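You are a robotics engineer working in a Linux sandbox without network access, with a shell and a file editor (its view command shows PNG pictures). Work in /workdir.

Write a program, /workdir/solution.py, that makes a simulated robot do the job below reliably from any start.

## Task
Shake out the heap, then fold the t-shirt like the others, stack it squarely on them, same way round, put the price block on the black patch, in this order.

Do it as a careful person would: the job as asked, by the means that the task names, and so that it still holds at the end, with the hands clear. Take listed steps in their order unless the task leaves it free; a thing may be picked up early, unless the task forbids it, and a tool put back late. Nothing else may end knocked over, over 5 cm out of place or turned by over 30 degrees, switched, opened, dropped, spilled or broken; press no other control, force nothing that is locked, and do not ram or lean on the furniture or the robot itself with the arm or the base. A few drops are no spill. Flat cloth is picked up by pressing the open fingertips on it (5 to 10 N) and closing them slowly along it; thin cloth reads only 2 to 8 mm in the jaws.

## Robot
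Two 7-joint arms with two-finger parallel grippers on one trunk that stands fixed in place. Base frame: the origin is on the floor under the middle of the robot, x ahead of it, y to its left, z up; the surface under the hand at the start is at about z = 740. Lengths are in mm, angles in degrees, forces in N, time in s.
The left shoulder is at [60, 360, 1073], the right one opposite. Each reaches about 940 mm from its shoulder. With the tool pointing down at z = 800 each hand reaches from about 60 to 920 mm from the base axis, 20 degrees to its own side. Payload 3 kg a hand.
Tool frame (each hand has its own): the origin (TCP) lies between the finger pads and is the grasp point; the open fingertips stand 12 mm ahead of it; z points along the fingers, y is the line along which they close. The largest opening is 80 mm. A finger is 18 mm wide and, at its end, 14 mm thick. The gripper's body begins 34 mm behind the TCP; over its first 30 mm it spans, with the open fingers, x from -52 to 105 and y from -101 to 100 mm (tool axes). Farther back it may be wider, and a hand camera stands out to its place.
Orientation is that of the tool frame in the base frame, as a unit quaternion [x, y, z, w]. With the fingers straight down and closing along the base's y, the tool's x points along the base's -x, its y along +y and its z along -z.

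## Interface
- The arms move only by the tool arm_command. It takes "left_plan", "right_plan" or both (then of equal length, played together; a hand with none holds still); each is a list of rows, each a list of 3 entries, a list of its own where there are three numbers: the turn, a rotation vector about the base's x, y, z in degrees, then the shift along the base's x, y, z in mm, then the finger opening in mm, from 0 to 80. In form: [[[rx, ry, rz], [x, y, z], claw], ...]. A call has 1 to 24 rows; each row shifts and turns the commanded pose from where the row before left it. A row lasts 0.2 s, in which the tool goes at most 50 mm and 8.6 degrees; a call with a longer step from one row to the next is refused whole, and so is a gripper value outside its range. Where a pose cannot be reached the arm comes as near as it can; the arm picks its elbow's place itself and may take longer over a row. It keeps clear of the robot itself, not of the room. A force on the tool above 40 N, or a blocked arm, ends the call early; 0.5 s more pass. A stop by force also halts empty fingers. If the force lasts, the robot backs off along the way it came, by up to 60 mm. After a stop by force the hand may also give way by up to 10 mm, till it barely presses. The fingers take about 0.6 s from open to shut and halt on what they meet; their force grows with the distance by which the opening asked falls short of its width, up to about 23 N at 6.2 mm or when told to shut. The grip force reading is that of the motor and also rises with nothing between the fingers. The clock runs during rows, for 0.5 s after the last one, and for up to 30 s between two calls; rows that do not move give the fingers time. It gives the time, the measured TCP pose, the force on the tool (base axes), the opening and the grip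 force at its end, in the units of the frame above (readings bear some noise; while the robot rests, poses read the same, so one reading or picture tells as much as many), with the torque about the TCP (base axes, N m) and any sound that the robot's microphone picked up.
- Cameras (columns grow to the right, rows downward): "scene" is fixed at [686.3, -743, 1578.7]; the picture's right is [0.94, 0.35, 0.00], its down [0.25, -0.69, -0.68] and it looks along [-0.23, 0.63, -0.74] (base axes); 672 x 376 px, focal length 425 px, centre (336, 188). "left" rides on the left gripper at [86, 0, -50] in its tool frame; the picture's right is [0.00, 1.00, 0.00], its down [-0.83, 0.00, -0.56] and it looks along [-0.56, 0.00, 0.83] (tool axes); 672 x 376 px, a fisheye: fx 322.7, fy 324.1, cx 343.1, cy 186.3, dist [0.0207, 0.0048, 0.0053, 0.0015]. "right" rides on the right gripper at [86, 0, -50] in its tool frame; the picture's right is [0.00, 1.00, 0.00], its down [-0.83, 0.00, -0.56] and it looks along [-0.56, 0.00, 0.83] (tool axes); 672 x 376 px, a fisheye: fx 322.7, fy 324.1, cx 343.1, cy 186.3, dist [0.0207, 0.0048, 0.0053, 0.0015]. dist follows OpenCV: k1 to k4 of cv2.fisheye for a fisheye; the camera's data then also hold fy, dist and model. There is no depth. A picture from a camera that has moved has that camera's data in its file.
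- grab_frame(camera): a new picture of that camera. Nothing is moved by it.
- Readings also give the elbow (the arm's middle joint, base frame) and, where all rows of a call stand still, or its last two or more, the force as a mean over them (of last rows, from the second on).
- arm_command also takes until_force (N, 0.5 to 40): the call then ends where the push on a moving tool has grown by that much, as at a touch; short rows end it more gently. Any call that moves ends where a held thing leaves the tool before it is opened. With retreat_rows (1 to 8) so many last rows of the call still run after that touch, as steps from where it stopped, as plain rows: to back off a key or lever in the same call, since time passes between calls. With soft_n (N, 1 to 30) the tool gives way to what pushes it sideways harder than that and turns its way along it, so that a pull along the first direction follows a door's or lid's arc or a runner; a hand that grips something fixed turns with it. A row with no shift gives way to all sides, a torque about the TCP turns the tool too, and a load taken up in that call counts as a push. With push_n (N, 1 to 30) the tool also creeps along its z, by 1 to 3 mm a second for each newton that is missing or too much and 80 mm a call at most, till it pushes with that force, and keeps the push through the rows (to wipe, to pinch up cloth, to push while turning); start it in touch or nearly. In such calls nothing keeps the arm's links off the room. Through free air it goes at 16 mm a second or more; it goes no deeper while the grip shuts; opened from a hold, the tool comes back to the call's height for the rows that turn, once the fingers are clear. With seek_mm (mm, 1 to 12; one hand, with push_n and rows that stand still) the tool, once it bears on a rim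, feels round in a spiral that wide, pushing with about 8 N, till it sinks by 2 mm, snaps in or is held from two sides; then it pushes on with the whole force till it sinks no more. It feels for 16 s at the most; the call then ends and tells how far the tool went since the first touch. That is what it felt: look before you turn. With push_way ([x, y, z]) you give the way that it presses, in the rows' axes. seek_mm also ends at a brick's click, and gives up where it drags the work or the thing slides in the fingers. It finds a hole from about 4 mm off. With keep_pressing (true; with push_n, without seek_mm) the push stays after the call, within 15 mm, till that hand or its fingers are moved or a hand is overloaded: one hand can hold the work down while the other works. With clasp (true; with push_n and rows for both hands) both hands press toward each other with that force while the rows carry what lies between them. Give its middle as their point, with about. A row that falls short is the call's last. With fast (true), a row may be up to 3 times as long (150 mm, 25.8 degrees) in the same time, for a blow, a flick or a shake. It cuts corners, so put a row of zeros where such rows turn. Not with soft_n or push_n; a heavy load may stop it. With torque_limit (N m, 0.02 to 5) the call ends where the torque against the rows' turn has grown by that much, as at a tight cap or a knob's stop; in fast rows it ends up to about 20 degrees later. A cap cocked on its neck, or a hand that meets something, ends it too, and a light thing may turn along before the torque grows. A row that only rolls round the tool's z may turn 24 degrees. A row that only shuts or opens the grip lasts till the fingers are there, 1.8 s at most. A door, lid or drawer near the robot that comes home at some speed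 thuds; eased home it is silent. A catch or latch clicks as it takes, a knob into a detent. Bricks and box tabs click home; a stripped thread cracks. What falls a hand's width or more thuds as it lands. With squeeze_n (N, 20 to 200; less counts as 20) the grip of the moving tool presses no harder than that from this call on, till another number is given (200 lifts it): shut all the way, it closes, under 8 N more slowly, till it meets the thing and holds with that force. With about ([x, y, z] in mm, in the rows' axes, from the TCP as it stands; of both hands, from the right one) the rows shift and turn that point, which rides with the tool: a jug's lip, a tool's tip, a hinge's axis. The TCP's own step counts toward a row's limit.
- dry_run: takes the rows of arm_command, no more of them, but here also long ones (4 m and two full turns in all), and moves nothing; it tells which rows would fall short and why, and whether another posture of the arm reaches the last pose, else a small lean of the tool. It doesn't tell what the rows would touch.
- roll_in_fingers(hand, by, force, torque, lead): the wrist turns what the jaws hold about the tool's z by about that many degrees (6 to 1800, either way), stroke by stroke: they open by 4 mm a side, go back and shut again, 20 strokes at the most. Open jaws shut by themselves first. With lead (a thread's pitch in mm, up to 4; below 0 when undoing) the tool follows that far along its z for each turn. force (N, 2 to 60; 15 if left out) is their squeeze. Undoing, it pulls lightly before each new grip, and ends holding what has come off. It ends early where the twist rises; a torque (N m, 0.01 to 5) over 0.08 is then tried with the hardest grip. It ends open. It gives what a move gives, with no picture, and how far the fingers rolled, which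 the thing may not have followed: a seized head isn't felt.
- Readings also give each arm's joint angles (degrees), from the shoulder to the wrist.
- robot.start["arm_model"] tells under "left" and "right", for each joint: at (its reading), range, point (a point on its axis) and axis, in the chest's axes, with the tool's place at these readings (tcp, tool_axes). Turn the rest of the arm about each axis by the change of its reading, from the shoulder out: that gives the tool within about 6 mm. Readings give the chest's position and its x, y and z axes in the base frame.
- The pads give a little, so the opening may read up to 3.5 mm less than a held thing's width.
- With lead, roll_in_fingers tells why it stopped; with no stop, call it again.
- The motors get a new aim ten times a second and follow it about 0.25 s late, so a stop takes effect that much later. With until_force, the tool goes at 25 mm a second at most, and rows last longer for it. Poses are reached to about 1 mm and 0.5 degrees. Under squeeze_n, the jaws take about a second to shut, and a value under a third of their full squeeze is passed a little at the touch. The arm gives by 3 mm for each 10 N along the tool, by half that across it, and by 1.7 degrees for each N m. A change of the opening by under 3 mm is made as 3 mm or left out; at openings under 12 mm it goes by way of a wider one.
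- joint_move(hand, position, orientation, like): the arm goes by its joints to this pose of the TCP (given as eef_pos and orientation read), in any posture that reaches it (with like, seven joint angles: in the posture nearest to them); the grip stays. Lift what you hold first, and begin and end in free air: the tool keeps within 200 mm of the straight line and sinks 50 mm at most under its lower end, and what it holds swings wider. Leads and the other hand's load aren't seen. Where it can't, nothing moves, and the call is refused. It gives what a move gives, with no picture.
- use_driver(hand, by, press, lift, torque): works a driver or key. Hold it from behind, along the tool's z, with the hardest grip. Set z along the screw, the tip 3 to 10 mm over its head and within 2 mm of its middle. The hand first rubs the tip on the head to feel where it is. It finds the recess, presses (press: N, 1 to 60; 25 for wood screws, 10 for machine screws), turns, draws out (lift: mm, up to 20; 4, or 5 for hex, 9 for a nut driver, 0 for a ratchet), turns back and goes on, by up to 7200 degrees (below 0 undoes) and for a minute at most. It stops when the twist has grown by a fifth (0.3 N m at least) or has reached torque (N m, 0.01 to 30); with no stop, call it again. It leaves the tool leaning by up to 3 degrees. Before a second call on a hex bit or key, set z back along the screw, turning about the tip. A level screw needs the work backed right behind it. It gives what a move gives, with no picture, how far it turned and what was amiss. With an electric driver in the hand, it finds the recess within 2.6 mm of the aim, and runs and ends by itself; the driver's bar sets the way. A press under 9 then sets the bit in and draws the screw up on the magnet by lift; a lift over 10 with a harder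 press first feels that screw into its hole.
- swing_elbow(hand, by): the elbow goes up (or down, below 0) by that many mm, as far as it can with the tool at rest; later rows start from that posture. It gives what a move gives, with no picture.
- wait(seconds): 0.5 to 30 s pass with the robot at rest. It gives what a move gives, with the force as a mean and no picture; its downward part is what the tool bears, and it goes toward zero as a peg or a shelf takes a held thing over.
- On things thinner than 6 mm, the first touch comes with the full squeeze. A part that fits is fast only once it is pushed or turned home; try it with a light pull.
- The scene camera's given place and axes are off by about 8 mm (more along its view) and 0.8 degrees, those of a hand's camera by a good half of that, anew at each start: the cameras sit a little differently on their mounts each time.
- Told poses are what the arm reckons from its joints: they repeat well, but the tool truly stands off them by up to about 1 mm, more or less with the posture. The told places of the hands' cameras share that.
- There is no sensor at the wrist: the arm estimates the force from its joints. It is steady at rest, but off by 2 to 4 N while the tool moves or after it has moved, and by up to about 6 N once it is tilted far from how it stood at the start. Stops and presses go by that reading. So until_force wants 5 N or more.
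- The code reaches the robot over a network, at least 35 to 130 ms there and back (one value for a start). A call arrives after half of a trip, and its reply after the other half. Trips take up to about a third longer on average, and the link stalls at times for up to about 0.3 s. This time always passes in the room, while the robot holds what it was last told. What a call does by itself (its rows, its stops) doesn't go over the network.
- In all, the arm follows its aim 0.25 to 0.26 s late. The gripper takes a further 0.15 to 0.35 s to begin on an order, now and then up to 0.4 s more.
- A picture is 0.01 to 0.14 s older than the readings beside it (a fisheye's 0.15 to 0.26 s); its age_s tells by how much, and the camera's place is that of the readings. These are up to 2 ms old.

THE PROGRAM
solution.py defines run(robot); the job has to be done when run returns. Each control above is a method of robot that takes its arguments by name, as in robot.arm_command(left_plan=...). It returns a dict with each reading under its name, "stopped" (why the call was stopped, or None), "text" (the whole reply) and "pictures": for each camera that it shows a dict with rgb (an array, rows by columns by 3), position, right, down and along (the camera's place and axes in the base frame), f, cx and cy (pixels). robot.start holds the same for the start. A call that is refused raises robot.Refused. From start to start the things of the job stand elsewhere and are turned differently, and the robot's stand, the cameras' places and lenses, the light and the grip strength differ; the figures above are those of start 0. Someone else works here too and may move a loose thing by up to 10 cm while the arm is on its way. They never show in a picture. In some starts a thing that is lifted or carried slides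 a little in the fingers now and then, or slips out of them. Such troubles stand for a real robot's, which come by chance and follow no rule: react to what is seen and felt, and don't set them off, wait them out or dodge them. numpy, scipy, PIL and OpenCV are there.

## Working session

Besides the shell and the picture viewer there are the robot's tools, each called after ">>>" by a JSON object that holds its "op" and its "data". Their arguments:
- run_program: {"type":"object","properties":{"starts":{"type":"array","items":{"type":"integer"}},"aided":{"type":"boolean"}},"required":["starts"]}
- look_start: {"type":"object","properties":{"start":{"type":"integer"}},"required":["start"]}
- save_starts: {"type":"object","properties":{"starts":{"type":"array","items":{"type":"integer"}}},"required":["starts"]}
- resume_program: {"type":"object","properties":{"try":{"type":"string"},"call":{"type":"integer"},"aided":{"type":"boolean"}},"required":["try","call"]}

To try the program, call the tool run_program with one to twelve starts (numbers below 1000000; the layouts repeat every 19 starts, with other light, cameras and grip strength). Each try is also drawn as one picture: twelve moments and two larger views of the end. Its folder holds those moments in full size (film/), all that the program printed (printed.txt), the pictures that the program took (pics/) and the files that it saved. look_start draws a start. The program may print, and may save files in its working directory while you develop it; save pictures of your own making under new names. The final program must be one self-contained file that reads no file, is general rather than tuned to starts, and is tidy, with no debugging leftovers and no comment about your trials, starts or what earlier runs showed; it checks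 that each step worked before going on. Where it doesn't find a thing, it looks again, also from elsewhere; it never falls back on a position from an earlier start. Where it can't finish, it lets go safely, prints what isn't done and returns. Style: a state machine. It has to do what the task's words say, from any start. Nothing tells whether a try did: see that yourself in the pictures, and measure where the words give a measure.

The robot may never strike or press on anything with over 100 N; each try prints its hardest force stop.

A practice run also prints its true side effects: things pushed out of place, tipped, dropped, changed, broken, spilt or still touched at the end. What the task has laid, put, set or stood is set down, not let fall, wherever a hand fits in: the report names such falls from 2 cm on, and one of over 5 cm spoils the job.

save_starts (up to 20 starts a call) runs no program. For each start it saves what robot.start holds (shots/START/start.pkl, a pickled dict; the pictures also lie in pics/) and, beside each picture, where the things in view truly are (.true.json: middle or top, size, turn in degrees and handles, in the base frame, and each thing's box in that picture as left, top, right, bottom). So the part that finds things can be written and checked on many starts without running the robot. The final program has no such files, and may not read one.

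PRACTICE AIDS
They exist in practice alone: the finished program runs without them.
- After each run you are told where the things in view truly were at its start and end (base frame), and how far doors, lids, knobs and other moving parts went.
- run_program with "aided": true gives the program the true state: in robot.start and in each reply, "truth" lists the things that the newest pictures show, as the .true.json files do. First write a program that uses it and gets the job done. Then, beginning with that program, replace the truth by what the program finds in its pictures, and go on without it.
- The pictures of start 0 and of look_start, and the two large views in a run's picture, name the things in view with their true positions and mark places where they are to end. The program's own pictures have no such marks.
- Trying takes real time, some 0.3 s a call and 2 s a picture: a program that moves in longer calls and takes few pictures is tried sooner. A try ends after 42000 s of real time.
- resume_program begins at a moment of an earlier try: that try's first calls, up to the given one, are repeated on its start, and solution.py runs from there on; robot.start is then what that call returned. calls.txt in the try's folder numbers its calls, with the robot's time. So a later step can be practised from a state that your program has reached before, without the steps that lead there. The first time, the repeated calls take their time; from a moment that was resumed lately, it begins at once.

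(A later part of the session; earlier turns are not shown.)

```bash
cd /workdir && ls src dev && wc -l src/*
```

```text
dev:
b.sh
base.py
e1.py
e10.py
e11.py
e12.py
e13.py
e14.py
e15.py
e16.py
e17.py
e18.py
e19.py
e2.py
e20.py
e3.py
e4.py
e5.py
e6.py
e7.py
e8.py
e9.py
ev.py
fold.py
full.py
geo.py
hook.py
kin.py
lay.py
layouts.pkl
lib.py
mk.sh
mont.py
old_50_job.py
res.sh
resn.py
runner.py
show.sh
sl.py
src_039
steps.py
survey.py
tr.py
unfold.py
v1.py
x1.py
x2.py
x3.py
x4.py
x5.py
x6.py
zoom.py

src:
10_head.py
20_vision.py
30_plan.py
40_arms.py
50_job.py
  138 src/10_head.py
  273 src/20_vision.py
  120 src/30_plan.py
  152 src/40_arms.py
  600 src/50_job.py
 1283 total
```

```bash
cd /workdir && cat src/10_head.py src/20_vision.py
```

```text
"""Shake out a t-shirt, fold it, stack it on the pile and put the price block on its patch.

The shirt is spread face down with its hem away from the robot, its sides are folded in and its
hem is brought up to the collar. Both hands then lift it by the fold and lay it, front up, on the
pile. Only one arm reaches the pile where it stands, so its board is slid between the arms for
that step and slid home again. Lengths are in mm, angles in degrees, all in the base frame.
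"""
import math
from collections import Counter, namedtuple
from contextlib import suppress

import cv2
import numpy as np
from scipy import ndimage as ndi
from scipy.spatial.transform import Rotation

HANDS = LEFT, RIGHT = 'left', 'right'
OTHER = {LEFT: RIGHT, RIGHT: LEFT}
SIDE = {LEFT: 1, RIGHT: -1}
SHOULDER = {LEFT: np.array([60., 360., 1073.]), RIGHT: np.array([60., -360., 1073.])}
CAMERA_IN_TOOL = (86, 0, -50)
CAMERA_PITCH = 34

TABLE_Z = 740
BOARD_Z = 754
BLOCK_HEIGHT = 30
PILE_Z = 793
SHELF_Z, SHELF_DEPTH = 1300, 360    # a wrist stays below this, or this far from the wall

# Rectangles are (back, front, half width) in the frame of their thing.
PATCH = (-35, 35, 50)
BOARD = (-45, 285, 110)             # in the frame of the patch
PILE_ON_BOARD = 165
BOARD_MIDDLE = 120
PRESS_ON_BOARD = -15
TRAIL = .09                         # its turn for each mm that it is dragged sideways by the patch
BLOCK = (-25, 25, 15)
FOLDED = (-100, 100, 90)
OPEN_FINGERS = (-12, 12, 58)

# The spread shirt, from its middle: (toward the hem, to the side).
_HALF_SHIRT = np.array([(195, 0), (195, 142), (-37, 142), (-29, 178), (-95, 210), (-153, 128),
                        (-195, 50), (-182, 28), (-179, 0)], float)
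SHIRT = np.vstack([_HALF_SHIRT, _HALF_SHIRT[::-1] * (1, -1)])


class Trouble(Exception):
    """A step could not be carried out."""


# ---------------------------------------------------------------- geometry

def vec(*values):
    return np.array(values, float)


def at(point, z):
    return vec(point[0], point[1], z)


def norm(v):
    return np.linalg.norm(v, axis=-1)


def unit(v):
    return v / (norm(v) + 1e-9)


def way(angle):
    return np.stack([np.cos(np.radians(angle)), np.sin(np.radians(angle))], -1)


def heading(v):
    return math.degrees(math.atan2(v[1], v[0]))


def wrap(angle, period=360):
    return (angle + period / 2) % period - period / 2


class Frame:
    """A place and a heading on the table, or an array of them; coordinates are (ahead, left)."""

    def __init__(self, origin, angle):
        self.origin, self.angle = np.array(origin, float), angle
        self.ahead, self.left = way(angle), way(angle + 90)

    def __getitem__(self, index):
        return Frame(self.origin[index], self.angle[index])

    def point(self, ahead, left=0):
        return self.origin + np.multiply(ahead, self.ahead) + np.multiply(left, self.left)

    def points(self, local):
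        return self.point(local[..., :1], local[..., 1:])

    def local(self, points):
        d = points - self.origin
        return np.stack([(d * self.ahead).sum(-1), (d * self.left).sum(-1)], -1)

    def moved(self, ahead=0, left=0, turn=0):
        return Frame(self.point(ahead, left), self.angle + turn)

    def corners(self, rect):
        return [self.point(a, side * rect[2]) for a in rect[:2] for side in (1, -1)]

    def distance(self, rect, points):
        """How far points lie outside a rectangle of this frame; below 0 inside it."""
        p = self.local(points)
        a = np.abs(p[..., 0] - (rect[0] + rect[1]) / 2) - (rect[1] - rect[0]) / 2
        b = np.abs(p[..., 1]) - rect[2]
        return np.hypot(a.clip(0), b.clip(0)) + np.maximum(a, b).clip(None, 0)


def bounding_frame(points, near_angle):
    """The smallest rectangle round points: its frame, its length and its width."""
    centre, _, angle = cv2.minAreaRect(points.astype('f4'))
    frame = Frame(centre, near_angle + wrap(angle - near_angle, 90))
    return (frame, *np.ptp(frame.local(points), axis=0))


def span(hand, point):
    """Level distance from a hand's shoulder."""
    return norm(point[..., :2] - SHOULDER[hand][:2])


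def bearing(hand, point):
    return heading(point[:2] - SHOULDER[hand][:2])


def nearer_hand(point):
    return min(HANDS, key=lambda hand: span(hand, point))


def jaw_yaw(direction, near):
    """The yaw nearest to near at which the jaws close along a direction."""
    return near + wrap(heading(direction) - 90 - near, 180)


# ---------------------------------------------------------------- vision

class Picture:
    """A hand camera's picture as lightness, greenness and yellowness against the table top."""

    def __init__(self, data):
        self.data = data
        self.position = np.array(data['position'], float)
        red, green, blue = cv2.split(np.log(cv2.GaussianBlur(data['rgb'].astype('f4'), (0, 0), .8) + 4))
        tones = np.dstack([green, green - red, green - blue])
        middle = tones[60:260, 120:550].reshape(-1, 3)
        self.tones = (tones - np.median(middle[middle[:, 1] < .12], axis=0)).astype('f4')
        self.clear = np.zeros(green.shape, 'f4')
        self.clear[3:270, 25:-25] = self.clear[270:-3, 250:440] = 1     # free of the open fingers

    def project(self, points):
        data = self.data
        x, y, z = ((points - self.position) @ data[axis] for axis in ('right', 'down', 'along'))
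        radius = np.hypot(x, y) + 1e-9
        angle = np.arctan2(radius, z)
        scale = angle * np.polyval([*data['dist'][::-1], 1], angle ** 2) / radius
        column = np.where(angle < 1.1, data['cx'] + data['f'] * scale * x, -9)
        return column.astype('f4'), (data['cy'] + data['fy'] * scale * y).astype('f4')


class TopView:
    """What a picture shows of the level plane at height z, as a map."""

    def __init__(self, picture, centre, z, half=360, step=2):
        self.picture, self.centre, self.step = picture, np.array(centre[:2], float), step
        self.size = int(2 * half / step)
        offsets = (self.size / 2 - np.arange(self.size)) * step
        self.xy = self.centre + np.dstack(np.meshgrid(offsets, offsets, indexing='ij'))
        columns, rows = picture.project(np.dstack([self.xy, np.full(self.xy.shape[:2], z)]))
        self.seen = cv2.remap(picture.clear, columns, rows, cv2.INTER_LINEAR) > .99
        self.light, self.green, self.yellow = cv2.split(cv2.remap(picture.tones, columns, rows, cv2.INTER_LINEAR))

    def pixels(self, points):
        return (self.size / 2 - (points - self.centre) / self.step)[..., ::-1]

    def draw(self, outline):
        image = np.zeros((self.size, self.size), 'u1')
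        cv2.fillPoly(image, [np.round(self.pixels(outline) * 16).astype('i4')], 1, shift=4)
        return image > 0

    def sample(self, mask, points):
        index = np.round(self.pixels(points)).astype(int).clip(0, self.size - 1)
        return mask[index[..., 1], index[..., 0]]

    def share(self, mask, frame, ahead, left):
        """The share of a rectangle, given by two ranges in a frame, that the mask covers."""
        return self.sample(mask, frame.points(np.dstack(np.meshgrid(np.arange(*ahead, 4.), np.arange(*left, 4.))))).mean()

    def blobs(self, mask, least_area):
        labels, count = ndi.label(mask)
        areas = np.bincount(labels.ravel()) * self.step ** 2
        return [labels == i for i in range(1, count + 1) if areas[i] >= least_area]


class Cloth:
    """The outline of the largest green shirt in a part of a top view, and its white print."""

    def __init__(self, view, within=True):
        self.view = view
        green = ndi.binary_opening((view.green > .25) & view.seen & within, np.ones((2, 2)))
        if green.sum() * view.step ** 2 < 4000:
            raise Trouble('no shirt in view')
        labels, _ = ndi.label(ndi.binary_dilation(green, iterations=8 // view.step))
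        green &= labels == np.argmax(np.bincount(labels[green]))
        near = ndi.distance_transform_edt(~green) * view.step < 50
        hull = ndi.binary_fill_holes(ndi.distance_transform_edt(near) * view.step > 49)
        ring = near & ~ndi.binary_dilation(hull, iterations=12 // view.step) & view.seen
        pale = (view.yellow < min(0, np.median(view.yellow[ring])) - .04) | (view.light > np.median(view.light[ring]) + .25)
        pale &= view.light > np.median(view.light[green]) + .5
        self.print = ndi.binary_opening(hull & ~green & pale, iterations=2)
        self.mask = ndi.binary_fill_holes(ndi.binary_closing(green | self.print, iterations=2))
        self.points = view.xy[self.mask]
        self.centre = self.points.mean(0)
        self.area, self.print_area = (mask.sum() * view.step ** 2 for mask in (self.mask, self.print))
        self.whole = view.seen[ndi.binary_dilation(self.mask, iterations=3)].all()

    def share(self, frame, ahead, left):
        return self.view.share(self.mask, frame, ahead, left)

    def still_shows(self, picture, point):
        """Whether a newer picture shows the same outline round a point."""
        view = TopView(picture, point, TABLE_Z + 8, 40)
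        now, before = view.green[view.seen] > .25, self.view.sample(self.mask, view.xy[view.seen])
        log('still', round((now & before).sum() / max((now | before).sum(), 1), 2), round(view.seen.mean(), 2))
        return (now & before).sum() >= .35 * (now | before).sum()

    def prints_alike(self, earlier):
        """Whether the print lies just where it lay in an earlier picture."""
        before = earlier.view.sample(earlier.print, self.view.xy)
        return (self.print & before).sum() > .7 * (self.print | before).sum()

    def sides(self, frame, ahead):
        """How far the cloth goes to the left and to the right at some way ahead in a frame."""
        along, left = frame.local(self.points).T
        off = np.abs(along - ahead)
        row = left[off < off.min() + 8]
        return row.max(), row.min()

    def inward(self, point):
        return unit(self.points[norm(self.points - point) < 40].mean(0) - point)

    def tip(self, direction):
        return self.points[np.argmax(self.points @ direction)]

    def corners(self, widest=.4):
        """Corners of the outline, each with the share of a disc round it that is cloth."""
        radius = 30 // self.view.step
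        disc = (np.hypot(*np.mgrid[-radius:radius + 1, -radius:radius + 1]) <= radius).astype('f4')
        filled = cv2.filter2D(self.mask.astype('f4'), -1, disc / disc.sum())
        filled[~self.mask | ndi.binary_erosion(self.mask)] = 1
        found = []
        while filled.min() < widest:
            point = self.view.xy[np.unravel_index(np.argmin(filled), filled.shape)]
            found.append((point, float(filled.min())))
            filled[norm(self.view.xy - point) < 35] = 1
        return found

    def edges(self, shortest, longest):
        """Pairs of corners, each as a frame in its middle that heads out of the cloth, and its width."""
        corners = [point for point, _ in self.corners()]
        return [(Frame((p + q) / 2, heading(q - p) - 90), norm(q - p))
                for p in corners for q in corners if shortest < norm(q - p) < longest]

    def cuff_corners(self):
        return [frame.point(0, side * width / 2) for frame, width in self.edges(58, 95) for side in (1, -1)
                if self.share(frame, (-30, -8), (8 - width / 2, width / 2 - 8)) > .95
                and self.share(frame, (10, 25), (-width / 2, width / 2)) < .05]

    def cuffs(self):
        """A corner of a free cuff and the corner farthest from it, if they lie a sleeve span apart."""
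        corners = np.array([point for point, _ in self.corners()])
        pairs = [(cuff, corners[np.argmax(norm(corners - cuff))]) for cuff in self.cuff_corners()]
        return max((pair for pair in pairs if 340 < math.dist(*pair) < 460), key=lambda pair: math.dist(*pair), default=None)

    def hem(self):
        """The hem's frame and width, if it lies free with both its corners."""
        def fit(edge):
            frame, half = edge[0], edge[1] / 2
            outside = (((12, 40), (-half, half)), ((-120, 0), (half + 14, half + 40)), ((-120, 0), (-half - 40, -half - 14)))
            return self.share(frame, (-150, -10), (10 - half, half - 10)) * np.prod([1 - self.share(frame, *o) for o in outside])
        best = max(self.edges(250, 315), key=fit, default=None)
        return best if best and fit(best) > .75 else None

    def fit_shirt(self):
        """The frame in which the outline of a spread shirt fits best, and how well (0 to 1)."""
        def overlap(pose):
            drawn = self.view.draw(Frame(pose[:2], pose[2]).points(SHIRT))
            return (drawn & self.mask).sum() / (drawn | self.mask).sum()
        pose = max((vec(*self.centre, angle) for angle in range(-180, 180, 10)), key=overlap)
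        steps = np.vstack([np.zeros(3), np.diag([1, 1, .4]), -np.diag([1, 1, .4])])
        for size in (8, 4, 2, 1):
            while True:
                better = max(pose + size * steps, key=overlap)
                if np.array_equal(better, pose):
                    break
                pose = better
        return Frame(pose[:2], pose[2]), overlap(pose)

    def fit_strip(self, frame):
        """The frame of a shirt with its sleeves folded in, from a rough one, and its width at the chest."""
        for _ in range(2):
            collar = frame.local(self.points)[:, 0].min()
            stations = np.arange(-140, 0, 15.)
            frame = frame.moved(collar - SHIRT[:, 0].min())
            left, right = np.array([self.sides(frame, ahead) for ahead in stations]).T
            slope, offset = np.polyfit(stations, (left + right) / 2, 1)
            frame = frame.moved(0, offset, math.degrees(math.atan(slope)))
        return frame, np.median(left - right)


def find_board(picture, near, half=360):
    """The frame of the black patch, heading toward the pile, or None."""
    view = TopView(picture, near, BOARD_Z, half)
    dark = ndi.binary_opening(view.seen & (view.light < -.45) & (np.abs(view.green) < .22) & (view.yellow < 0), iterations=2)
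    for blob in view.blobs(dark, 3600):
        frame, length, width = bounding_frame(view.xy[blob], 0)
        if length > width:
            frame, length, width = frame.moved(turn=90), width, length
        area = cv2.contourArea(cv2.convexHull(view.xy[blob].astype('f4')))
        if abs(length - 70) > 14 or abs(width - 100) > 14 or area < .87 * length * width:
            continue
        for frame in (frame, frame.moved(turn=180)):
            if view.share(view.green > .25, frame, (100, 230), (-80, 80)) > .3:
                return Frame(frame.origin, wrap(frame.angle))
    return None


def writing_on(view, blob):
    """The points of the red price on a white blob; none if there is too little or too much red."""
    red = view.xy[ndi.binary_erosion(blob) & (view.green < np.percentile(view.green[blob], 75) - .11)]
    return red if 60 < len(red) * view.step ** 2 < 800 else red[:0]


def find_block(picture, near, half=360):
    """The frame of the price block, a small white thing with red writing on bare wood, or None."""
    view = TopView(picture, near, TABLE_Z + BLOCK_HEIGHT, half, step=1.5)
    wood = cv2.resize(ndi.median_filter(view.yellow[::8, ::8], 11), view.yellow.shape)
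    white = ndi.binary_opening(view.seen & (view.yellow < wood - .045), iterations=3)
    for blob in view.blobs(ndi.binary_fill_holes(white), 1100):
        if blob.sum() * view.step ** 2 > 3600:
            continue
        ring = ndi.binary_dilation(blob, iterations=7) & ~ndi.binary_dilation(blob, iterations=2)
        writing = writing_on(view, blob)
        if (not view.seen[ring].all() or np.percentile(np.abs(view.green[ring] - np.median(view.green[ring])), 80) > .05
                or np.percentile(view.light[blob], 80) < np.median(view.light[ring]) + .08 or not len(writing)):
            continue
        frame, length, width = bounding_frame(view.xy[blob], heading(np.linalg.eigh(np.cov(writing.T))[1][:, 1]))
        if 42 < length < 75 and 24 < width < 62:
            top_only = length < 54 and width < 34
            return frame if top_only else Frame(writing.mean(0), frame.angle)
    return None


def find_block_on_board(picture, board):
    """The frame of the price block where it stands on the free end of the board, or None."""
    view = TopView(picture, board.origin, BOARD_Z + BLOCK_HEIGHT, 150, step=1.5)
    bright = view.seen & (board.distance((-42, 50, 100), view.xy) < 0) & (view.light > -.35) & (view.green < .1)
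    if not bright.any():
        return None
    white = bright & (view.yellow < np.percentile(view.yellow[bright], 70) - .15)
    for blob in view.blobs(ndi.binary_opening(ndi.binary_fill_holes(ndi.binary_closing(white, iterations=2)), iterations=5), 1000):
        frame, length, width = bounding_frame(view.xy[blob], heading(np.linalg.eigh(np.cov(view.xy[blob].T))[1][:, 1]))
        if 42 < length < 70 and 24 < width < 50 and len(writing_on(view, blob)):
            return frame
    return None


def price_shows(picture, point, z):
    """Whether the red price shows at a place."""
    view = TopView(picture, point, z, 21, step=1.5)
    return len(writing_on(view, np.abs(view.xy - point).max(-1) < 20)) > 0


def find_table(pictures, inside):
    """The straight edges of the table top round some points on it, as (outward normal, offset)."""
    centre = inside.mean(0)
    views = [TopView(picture, centre, TABLE_Z, 800, 4) for picture in pictures]
    seen = [(ndi.binary_erosion(view.seen, iterations=3) & (view.xy[..., 0] > 195)).astype('f4') for view in views]
    slopes = []
    for view in views:
        tones = cv2.GaussianBlur(np.dstack([view.light, 2 * (view.yellow - view.green)]), (0, 0), 1)
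        slopes.append(np.dstack([np.gradient(tones, axis=0), np.gradient(tones, axis=1)]))
    offsets = np.arange(-760, 760, 4.)
    grid = np.dstack(np.meshgrid(offsets, np.arange(-420, 420, 12.), indexing='ij'))

    def sides(angle):
        """The clearest edge on each of four sides. An edge shows in every picture that sees its place."""
        found = []
        for frame in (Frame(centre, angle), Frame(centre, angle + 90)):
            where, normal = cv2.split(views[0].pixels(frame.points(grid)).astype('f4')), frame.ahead
            steps = []
            for slope, valid in zip(slopes, seen):
                slope = cv2.remap(slope, *where, cv2.INTER_LINEAR)
                step = norm(cv2.blur(slope[..., :2] * normal[0] + slope[..., 2:] * normal[1], (5, 1)))
                steps.append(np.where(cv2.remap(valid, *where, cv2.INTER_NEAREST) > 0, ndi.maximum_filter1d(step, 3, axis=0), np.inf))
            strength = (np.nan_to_num(np.min(steps, 0), posinf=0) - .015).clip(0, .05).mean(1)
            for side in (1, -1):
                beyond = np.where(side * offsets > (side * frame.local(inside)[:, 0]).max(), strength, 0)
                found.append((beyond.max(), side * normal, side * (offsets[np.argmax(beyond)] + centre @ normal)))
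        return found

    def clearness(angle):
        return sum(sorted(side[0] for side in sides(angle))[-2:])
    angle = max(np.arange(0, 90, 3.), key=clearness)
    angle = max(angle + np.arange(-2, 3), key=clearness)
    return [(normal, offset) for strength, normal, offset in sides(angle) if strength > .024]
```

```bash
cd /workdir && cat src/30_plan.py src/40_arms.py; cat dev/b.sh dev/hook.py dev/full.py dev/lib.py
```

```text
# ---------------------------------------------------------------- planning

def grid_of_frames(xs, ys, angles):
    x, y, angle = (values.ravel() for values in np.meshgrid(xs, ys, angles))
    return Frame(np.c_[x, y], angle.astype(float))


def least(margins):
    return np.min(np.broadcast_arrays(*margins), axis=0)


def gap(a, rect_a, b, rect_b):
    """The clearance between two rectangles."""
    return least([a.distance(rect_a, p) for p in (b.origin, *b.corners(rect_b))]
                 + [b.distance(rect_b, p) for p in a.corners(rect_a)])


def between(start, end):
    """Poses of the board on the straight way from one to another."""
    share = np.linspace(0, 1, 9)
    first, last = start.point(BOARD_MIDDLE), end.point(BOARD_MIDDLE)
    return Frame(first + share[:, None] * (last - first), start.angle + share * wrap(end.angle - start.angle)).moved(-BOARD_MIDDLE)


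def pushable(board):
    """Whether the right hand reaches the middle of both long sides of the board."""
    return all(span(RIGHT, board.point(BOARD_MIDDLE + 50, side * 120)) < 740 for side in (1, -1))


class Layout:
    """Where things stand, and where there is room and reach for each step. Margins are in mm."""

    def __init__(self, edges, home, block):
        self.edges, self.home, self.block = edges, home, block
        self.wall = next((edge for edge in edges if edge[0] @ home.ahead > .9), (home.ahead, home.point(690) @ home.ahead))

    def from_wall(self, point):
        return self.wall[1] - point[:2] @ self.wall[0]

    def headroom(self, wrist):
        return max(SHELF_Z - wrist[2], self.from_wall(wrist) - SHELF_DEPTH)

    def in_the_open(self, frame, half_width):
        """The frame, drawn back so far that hands on either side of it can rise past the shelf."""
        room = min(self.from_wall(frame.point(0, side * half_width)) for side in (1, -1)) - SHELF_DEPTH - 15
        return Frame(frame.origin + min(room, 0) * self.wall[0], frame.angle)

    def on_table(self, points):
        return least([offset - points @ normal for normal, offset in self.edges] + [points[..., 0] - 250])

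    def folding_margin(self, shirts):
        outline = [shirts.point(*p) for p in SHIRT if abs(p[1]) > 40]
        margins = [self.on_table(p) - 10 for p in outline]
        margins += [norm(p - self.block.origin) - 90 for p in outline + [shirts.point(80, -142)]]
        margins += [self.home.distance(BOARD, p) - 50 for p in outline]
        for hand in HANDS:
            side = SIDE[hand]
            margins += [830 - span(hand, shirts.point(190, 135 * side)), 805 - span(hand, shirts.point(185, 75 * side)),
                        span(hand, shirts.point(-150, 82 * side)) - 380]
        return least(margins)

    def sliding_margin(self, boards, packet=None):
        press = boards.point(PRESS_ON_BOARD)
        margins = [self.on_table(press) - 20, self.on_table(boards.point(PILE_ON_BOARD)) - 130,
                   span(RIGHT, press) - 250, 820 - span(RIGHT, press), gap(boards, BOARD, self.block, BLOCK) - 15]
        return least(margins + [gap(boards, BOARD, packet, FOLDED) - 15] if packet else margins)

    def stacking_margin(self, boards, packet):
        piles = boards.moved(PILE_ON_BOARD)
        margins = [self.sliding_margin(boards, packet)]
        for hand in HANDS:
            margins += [905 - span(hand, piles.point(110, 78 * SIDE[hand])), span(hand, piles.point(-85, 78 * SIDE[hand])) - 440]
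        return least(margins)

    def stands(self, start):
        """Places in reach of both hands to which the board can be slid, with the cost of each."""
        xs, ys = np.arange(350, 760, 10), np.arange(-500, 200, 10)
        if pushable(start):
            boards = grid_of_frames(xs, ys, start.angle + np.arange(0, 25, 6))
            boards = boards[boards.angle - start.angle <= np.maximum(.1 * start.local(boards.origin)[:, 1], 1)]
        else:
            boards = grid_of_frames(xs, ys, start.angle)
            boards = Frame(boards.origin, start.angle - TRAIL * start.local(boards.origin)[:, 1])
        margin = self.stacking_margin(boards, None)
        boards = boards[margin >= min(0, margin.max() - 20)]
        return boards, .03 * norm(boards.origin - start.origin) + .15 * np.abs(boards.angle - start.angle)

    def work_frame(self):
        """Where to spread the shirt: the frame heads from its middle toward its hem."""
        shirts = grid_of_frames(np.arange(450, 760, 10), np.arange(-300, 400, 10), np.arange(-30, 31, 5))
        score = np.minimum(self.folding_margin(shirts), 30) - .2 * np.abs(shirts.angle)
        boards, cost = self.stands(self.home)

        def total(i):
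            return score[i] + (np.minimum(self.stacking_margin(boards, shirts[i].moved(-95, -15)), 20) - cost).max() / 2
        return shirts[max(np.argsort(-score)[:400], key=total)]

    def route(self, start, goal, packet):
        """The board's next stop on its way to a goal, bowed ahead to pass the other things, and the way's merit."""
        if abs(self.home.left @ (goal.origin - start.origin)) < 45:
            return goal, 15
        routes = []
        for out in (0, 40, 70, 100, 140):
            for back in (0, 40, 70, 100, 140):
                first, last = (Frame(frame.origin + bow * self.home.ahead, frame.angle) for frame, bow in ((start, out), (goal, back)))
                poses, travel = between(first, last), last.point(BOARD_MIDDLE) - first.point(BOARD_MIDDLE)
                slant = wrap(heading(travel) - (start.angle + goal.angle) / 2 - 90, 180)
                merit = min(self.sliding_margin(poses, packet).min(), 15) - .03 * (out + back) - 6 * bool(out)
                merit -= .6 * max(abs(slant) - 8, 0) * pushable(start)
                routes.append((first if out else poses[4 if norm(travel) > 250 and not pushable(start) else -1], merit))
        return max(routes, key=lambda route: route[1])

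    def toward_stand(self, start, packet):
        """The board's next stop on its way to the best place for stacking this folded shirt."""
        boards, cost = self.stands(start)
        score = np.minimum(self.stacking_margin(boards, packet), 30) - cost
        routes = {i: self.route(start, boards[i], packet) for i in np.argsort(-score)[:20]}
        return routes[max(routes, key=lambda i: score[i] + routes[i][1])][0]


# ---------------------------------------------------------------- moving the arms

# The fingers point down and close across yaw; their tips lean by the level vector lean (degrees).
# What is left out stays as it is.
Pose = namedtuple('Pose', 'position yaw lean opening', defaults=(None,) * 4)
UPRIGHT = vec(0, 0)


def rotation_of(yaw, lean):
    return (Rotation.from_rotvec([lean[1], -lean[0], 0], degrees=True)
            * Rotation.from_euler('z', yaw, degrees=True) * Rotation.from_quat([0, 1, 0, 0]))


def wrist_of(position, lean):
    return position - 207 * rotation_of(0, lean).apply([0, 0, 1])


def stretch(hand, position, lean):
    """The distance from shoulder to wrist that a pose of the tool asks for."""
    axis = rotation_of(0, lean).apply([0, 0, 1])
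    wrist = wrist_of(position, lean) - SHOULDER[hand]
    along = wrist @ axis
    return math.hypot(along, norm(wrist - along * axis) - 88)


def reaching(hand, position, lean):
    """The lean, turned outward or inward no more than the arm's reach asks for."""
    change = way(bearing(hand, position)) * (1 if span(hand, position) > 500 else -1)
    leans = (lean + degrees * change for degrees in range(50))
    return next((each for each in leans if 240 < stretch(hand, position, each) < 705), lean)


def lifted(pose, by):
    return pose._replace(position=pose.position + (0, 0, by))


def upright_on(frame, ahead, left, z):
    """A pose of the right hand with level fingertips across a frame, leaning only to keep its wrist bent and in reach."""
    point = frame.point(ahead, left)
    tilts = np.arange(np.clip((span(RIGHT, point) - 560) / 14, -15, 0), 25)
    tilt = next((t for t in tilts if stretch(RIGHT, at(point, z), t * frame.ahead) < 700), 25)
    return Pose(at(point, z + abs(tilt) / 9), frame.angle, tilt * frame.ahead, 80)


def looking(hand, target, height, layout):
    """A pose from which the hand's camera looks down on a place, as steeply as it can."""
    yaw = bearing(hand, target)
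    for slant in range(4, 60, 2):
        lean = way(yaw) * (slant + 3 - CAMERA_PITCH)
        camera = at(target - way(yaw) * height * math.tan(math.radians(slant)), TABLE_Z + height)
        position = camera - rotation_of(yaw, lean).apply(CAMERA_IN_TOOL)
        if stretch(hand, position, lean) < 690 and (layout is None or layout.headroom(wrist_of(position, lean)) > 0):
            break
    return Pose(position, yaw, lean, 80)


class Arms:
    """Gathers straight moves of one hand or both into rows, and runs them."""

    def __init__(self, robot):
        self.robot = robot
        self.aim = {hand: Pose(yaw=0, opening=80) for hand in HANDS}
        self.take(robot.start)

    def take(self, reading):
        """Carry on from where the hands are."""
        self.reading, self.steps = reading, []
        for hand in HANDS:
            rotation = Rotation.from_quat(reading[hand + '_orientation'])
            axis = rotation.apply([0, 0, 1])
            lean = unit(axis[:2]) * math.degrees(math.atan2(norm(axis[:2]), -axis[2]))
            turn = (rotation_of(self.aim[hand].yaw, lean).inv() * rotation).as_rotvec(degrees=True)[2]
            self.aim[hand] = Pose(vec(*reading[hand + '_eef_pos']), self.aim[hand].yaw - turn, lean, self.aim[hand].opening)
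        self.reached = dict(self.aim)

    def forget(self):
        """Drop the moves gathered so far."""
        self.aim, self.steps = dict(self.reached), []

    def position(self, hand):
        return self.aim[hand].position

    def width(self, hand):
        return self.reading[hand + '_width']

    def to(self, goals, pace=45):
        """Add a move to goals (hand: Pose), at no more than pace mm a row, and slowly down to the table."""
        starts, ends, count = dict(self.aim), {}, 1
        for hand, goal in goals.items():
            end = Pose(*(old if new is None else new for old, new in zip(starts[hand], goal)))
            end = ends[hand] = end._replace(lean=reaching(hand, end.position, end.lean))
            turn = math.hypot(end.yaw - starts[hand].yaw, norm(end.lean - starts[hand].lean))
            travel = end.position - starts[hand].position
            sinking = -travel[2] / 12 if end.position[2] < PILE_Z + 12 else 0
            count = max(count, math.ceil(max(norm(travel) / pace, turn / 7.5, sinking)))
        for share in np.arange(1, count + 1) / count:
            step = {}
            for hand, end in ends.items():
                before = self.aim[hand]
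                now = self.aim[hand] = Pose(*(a + share * (b - a) for a, b in zip(starts[hand][:3], end)), end.opening)
                turn = rotation_of(now.yaw, now.lean) * rotation_of(before.yaw, before.lean).inv()
                step[hand] = [turn.as_rotvec(degrees=True).tolist(), (now.position - before.position).tolist(), float(now.opening)]
            self.steps.append((step, dict(self.aim)))
        return self

    def shift(self, hands, offset, pace=45):
        return self.to({hand: Pose(self.position(hand) + offset) for hand in hands}, pace)

    def rise(self, hands, z):
        low = {hand: Pose(at(self.position(hand), z)) for hand in hands if self.position(hand)[2] < z}
        return self.to(low) if low else self

    def grip(self, hands, opening):
        return self.to({hand: Pose(opening=opening) for hand in hands})

    def go(self, **options):
        """Run the gathered moves, and check that the hands got there."""
        steps, goal = self.steps, dict(self.aim)
        for first in range(0, len(steps), 24):
            part = steps[first:first + 24]
            plans = {hand + '_plan': [step.get(hand, [[0, 0, 0], [0, 0, 0], float(aim[hand].opening)]) for step, aim in part]
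                     for hand in HANDS if any(hand in step for step, _ in part)}
            verdict = self.robot.dry_run(**plans)['text']
            in_step = len(plans) == 2 and 'the other arm' in verdict      # a dry run takes the other arm to stand still
            if 'fall short' in verdict and not in_step:
                self.forget()
                raise Trouble('a move is out of reach')
            reading = self.robot.arm_command(**plans, **options)
            self.aim = dict(part[-1][1])
            self.take(reading)
            if self.reading['stopped']:
                if 'until_force' in options:
                    return
                raise Trouble(self.reading['stopped'])
        if any(norm(self.position(hand) - goal[hand].position) > 25 for hand in HANDS):
            raise Trouble('a hand did not get to its place')

    def straighten(self):
        """Bring back up an elbow that has drifted aside, toward the room or the other arm."""
        for hand in HANDS:
            joints, aim = self.reading[hand + '_joint angles'], self.aim[hand]
            if abs(joints[2]) > 22:
                facing = bearing(hand, wrist_of(aim.position, aim.lean))
                with suppress(self.robot.Refused):
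                    self.take(self.robot.joint_move(hand=hand, position=self.reading[hand + '_eef_pos'],
                                                    orientation=self.reading[hand + '_orientation'],
                                                    like=[facing, 15, 0, joints[3], 0, joints[5], facing - aim.yaw]))

    def picture(self, hand):
        return Picture(self.robot.grab_frame(camera=hand)['pictures'][hand])

#!/bin/bash
cd /workdir
if [ "$1" = final ]; then cat src/*.py > solution.py; else cat src/*.py dev/hook.py "$@" > solution.py; fi
python3 -m py_compile solution.py

# ======== dev hook
import pickle, time, traceback, inspect
np.set_printoptions(precision=0, suppress=True, linewidth=200)
_FILE = inspect.currentframe().f_code.co_filename; _LOG = open('log.txt', 'w'); _T0 = time.time()
def log(*a): print(*a, file=_LOG, flush=True)
def _truth(r, name='green t-shirt'):
    t = r.get('truth') or []; t = t['things'] if isinstance(t, dict) else t
    return [x for x in t if x['name'] == name]
class Spy:
    def __init__(s, robot): s.r = robot; s.start = robot.start; s.Refused = robot.Refused; s.k = 0; s.n = 0
    def where(s): return '/'.join(f.function for f in inspect.stack(0)[2:11][::-1] if f.filename == _FILE and f.function not in ('g', 'go', 'run', 'call', 'main', 'picture', '<module>', '<listcomp>', '<lambda>', 'attempt', '_checked_go'))
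    def __getattr__(s, name):
        def call(**kw):
            s.k += 1
            try: r = getattr(s.r, name)(**kw)
            except s.Refused as e: log(f'#{s.k} >> REFUSED', name, s.where(), str(e)[:300]); raise
            if name == 'dry_run':
                if 'every row' not in r['text']: log(f'#{s.k} DRY', s.where(), r['text'][:400])
            elif name == 'grab_frame':
                s.n += 1; c = kw['camera']; tag = f'{s.n:02d}_' + s.where().split('/')[0]
                pickle.dump({'pic': r['pictures'][c], 'truth': r.get('truth')}, open(f'v_{tag}.pkl', 'wb'))
                t = _truth(r); log(f'#{s.k} pic {tag} {c}', *([t[0]['top_z'], t[0]['lies_open'], np.array(t[0]['own_corners'] + [t[0]['neck']]).astype(int).tolist()] if t else []))
            else:
                log(f"#{s.k} [{time.time()-_T0:.0f}s {r['time_s']:.0f}] {s.where()}", *[f"|{h[0]} {np.round(r[h+'_eef_pos']).astype(int).tolist()} Fz{r[h+'_contact_force'][2]} w{r[h+'_width']} q{np.round(r[h+'_joint angles']).astype(int).tolist()} Ey{r[h+'_elbow'][1]:.0f}".replace(', ', ',') for h in HANDS if h + '_plan' in kw or name != 'arm_command'])
                for line in r['text'].split('\n'):
                    if line.strip() and not line.startswith(('left_', 'right_', 'chest', 'time_s', 'left joints', 'right joints', 'truth', 'stops so far')): log('      >>', line[:300])
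            return r
        return call
def run(robot):
    try: main(Spy(robot))
    except Exception as e: log(traceback.format_exc()); print('CRASH', repr(e)[:150])

_KEYS = 'board work shirt pile'.split()
def _save(job, name):
    d = {k: getattr(job, k) for k in _KEYS}; d.update(home=job.layout.home, block=job.layout.block)
    d = {k: (v.origin, v.angle) if isinstance(v, Frame) else v for k, v in d.items()}
    d.update(edges=job.layout.edges, yaws={h: job.arms.aim[h].yaw for h in HANDS}, done=job.done)
    pickle.dump(d, open(name, 'wb'))
STOP = globals().get('STOP') or ''
def _wrap(name):
    f = getattr(Job, name)
    def g(self):
        log(f'== {name} (after call {self.arms.robot.k})')
        if self.layout and name.startswith(('check', 'fetch', 'stack', 'return', 'place')): _save(self, f'job_{self.arms.robot.k:03d}_{name}.pkl')
        if name in STOP.split(): return None
        try: return f(self)
        except Trouble as t: log('TROUBLE', t); raise
    g.__name__ = name; setattr(Job, name, g)
for _n in 'survey check_spread draw_out shake_out fold_corners fold_sleeves check_strip fold_side press_sides fold_half check_packet fetch_board stack find_packet check_stack take_off tuck_in return_board place_block check_block'.split():
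    if hasattr(Job, _n): _wrap(_n)
_go = Arms.go
def _checked_go(self, **kw):
    lay = Spy.job.layout
    if lay:
        worst = min([lay.headroom(wrist_of(aim[h].position, aim[h].lean)) for _, aim in self.steps for h in HANDS] or [0])
        if worst < -5: log('SHELF', round(worst))
    return _go(self, **kw)
Arms.go = _checked_go
def main(robot):
    job = Spy.job = Job(robot); R = globals().get('RESUME')
    if 'RESUMES' in globals():
        best = min(RESUMES, key=lambda r: math.dist(r[0], robot.start['right_eef_pos'])); R = best[1:3]; log('FROM', best[3])
    if 'variant' in globals(): variant(robot)
    if R:
        d = pickle.loads(bytes.fromhex(R[1])); F = lambda k: d[k] and Frame(*d[k])
        job.board, job.work, job.shirt, job.pile = F('board'), F('work'), F('shirt'), F('pile'); job.layout = Layout(d['edges'], F('home'), F('block')); job.done = d.get('done', 0)
        job.arms.aim = {h: Pose(yaw=d['yaws'][h], opening=max(30, min(80, robot.start[h + '_width']))) for h in HANDS}; job.arms.take(robot.start); job.cloth = True
    job.run(getattr(job, R[0] if R else 'survey'))
import sys, glob, pickle, time
def log(*a): pass
exec(''.join(open(f).read() for f in sorted(glob.glob('/workdir/src/[1-3]*.py'))))
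np.set_printoptions(precision=0, suppress=True, linewidth=200)
def load(f): return pickle.load(open(f,'rb'))
def T(d,n):
    t=d['truth']; t=t['things'] if isinstance(t,dict) else t
    return [x for x in t if x['name']==n]
```

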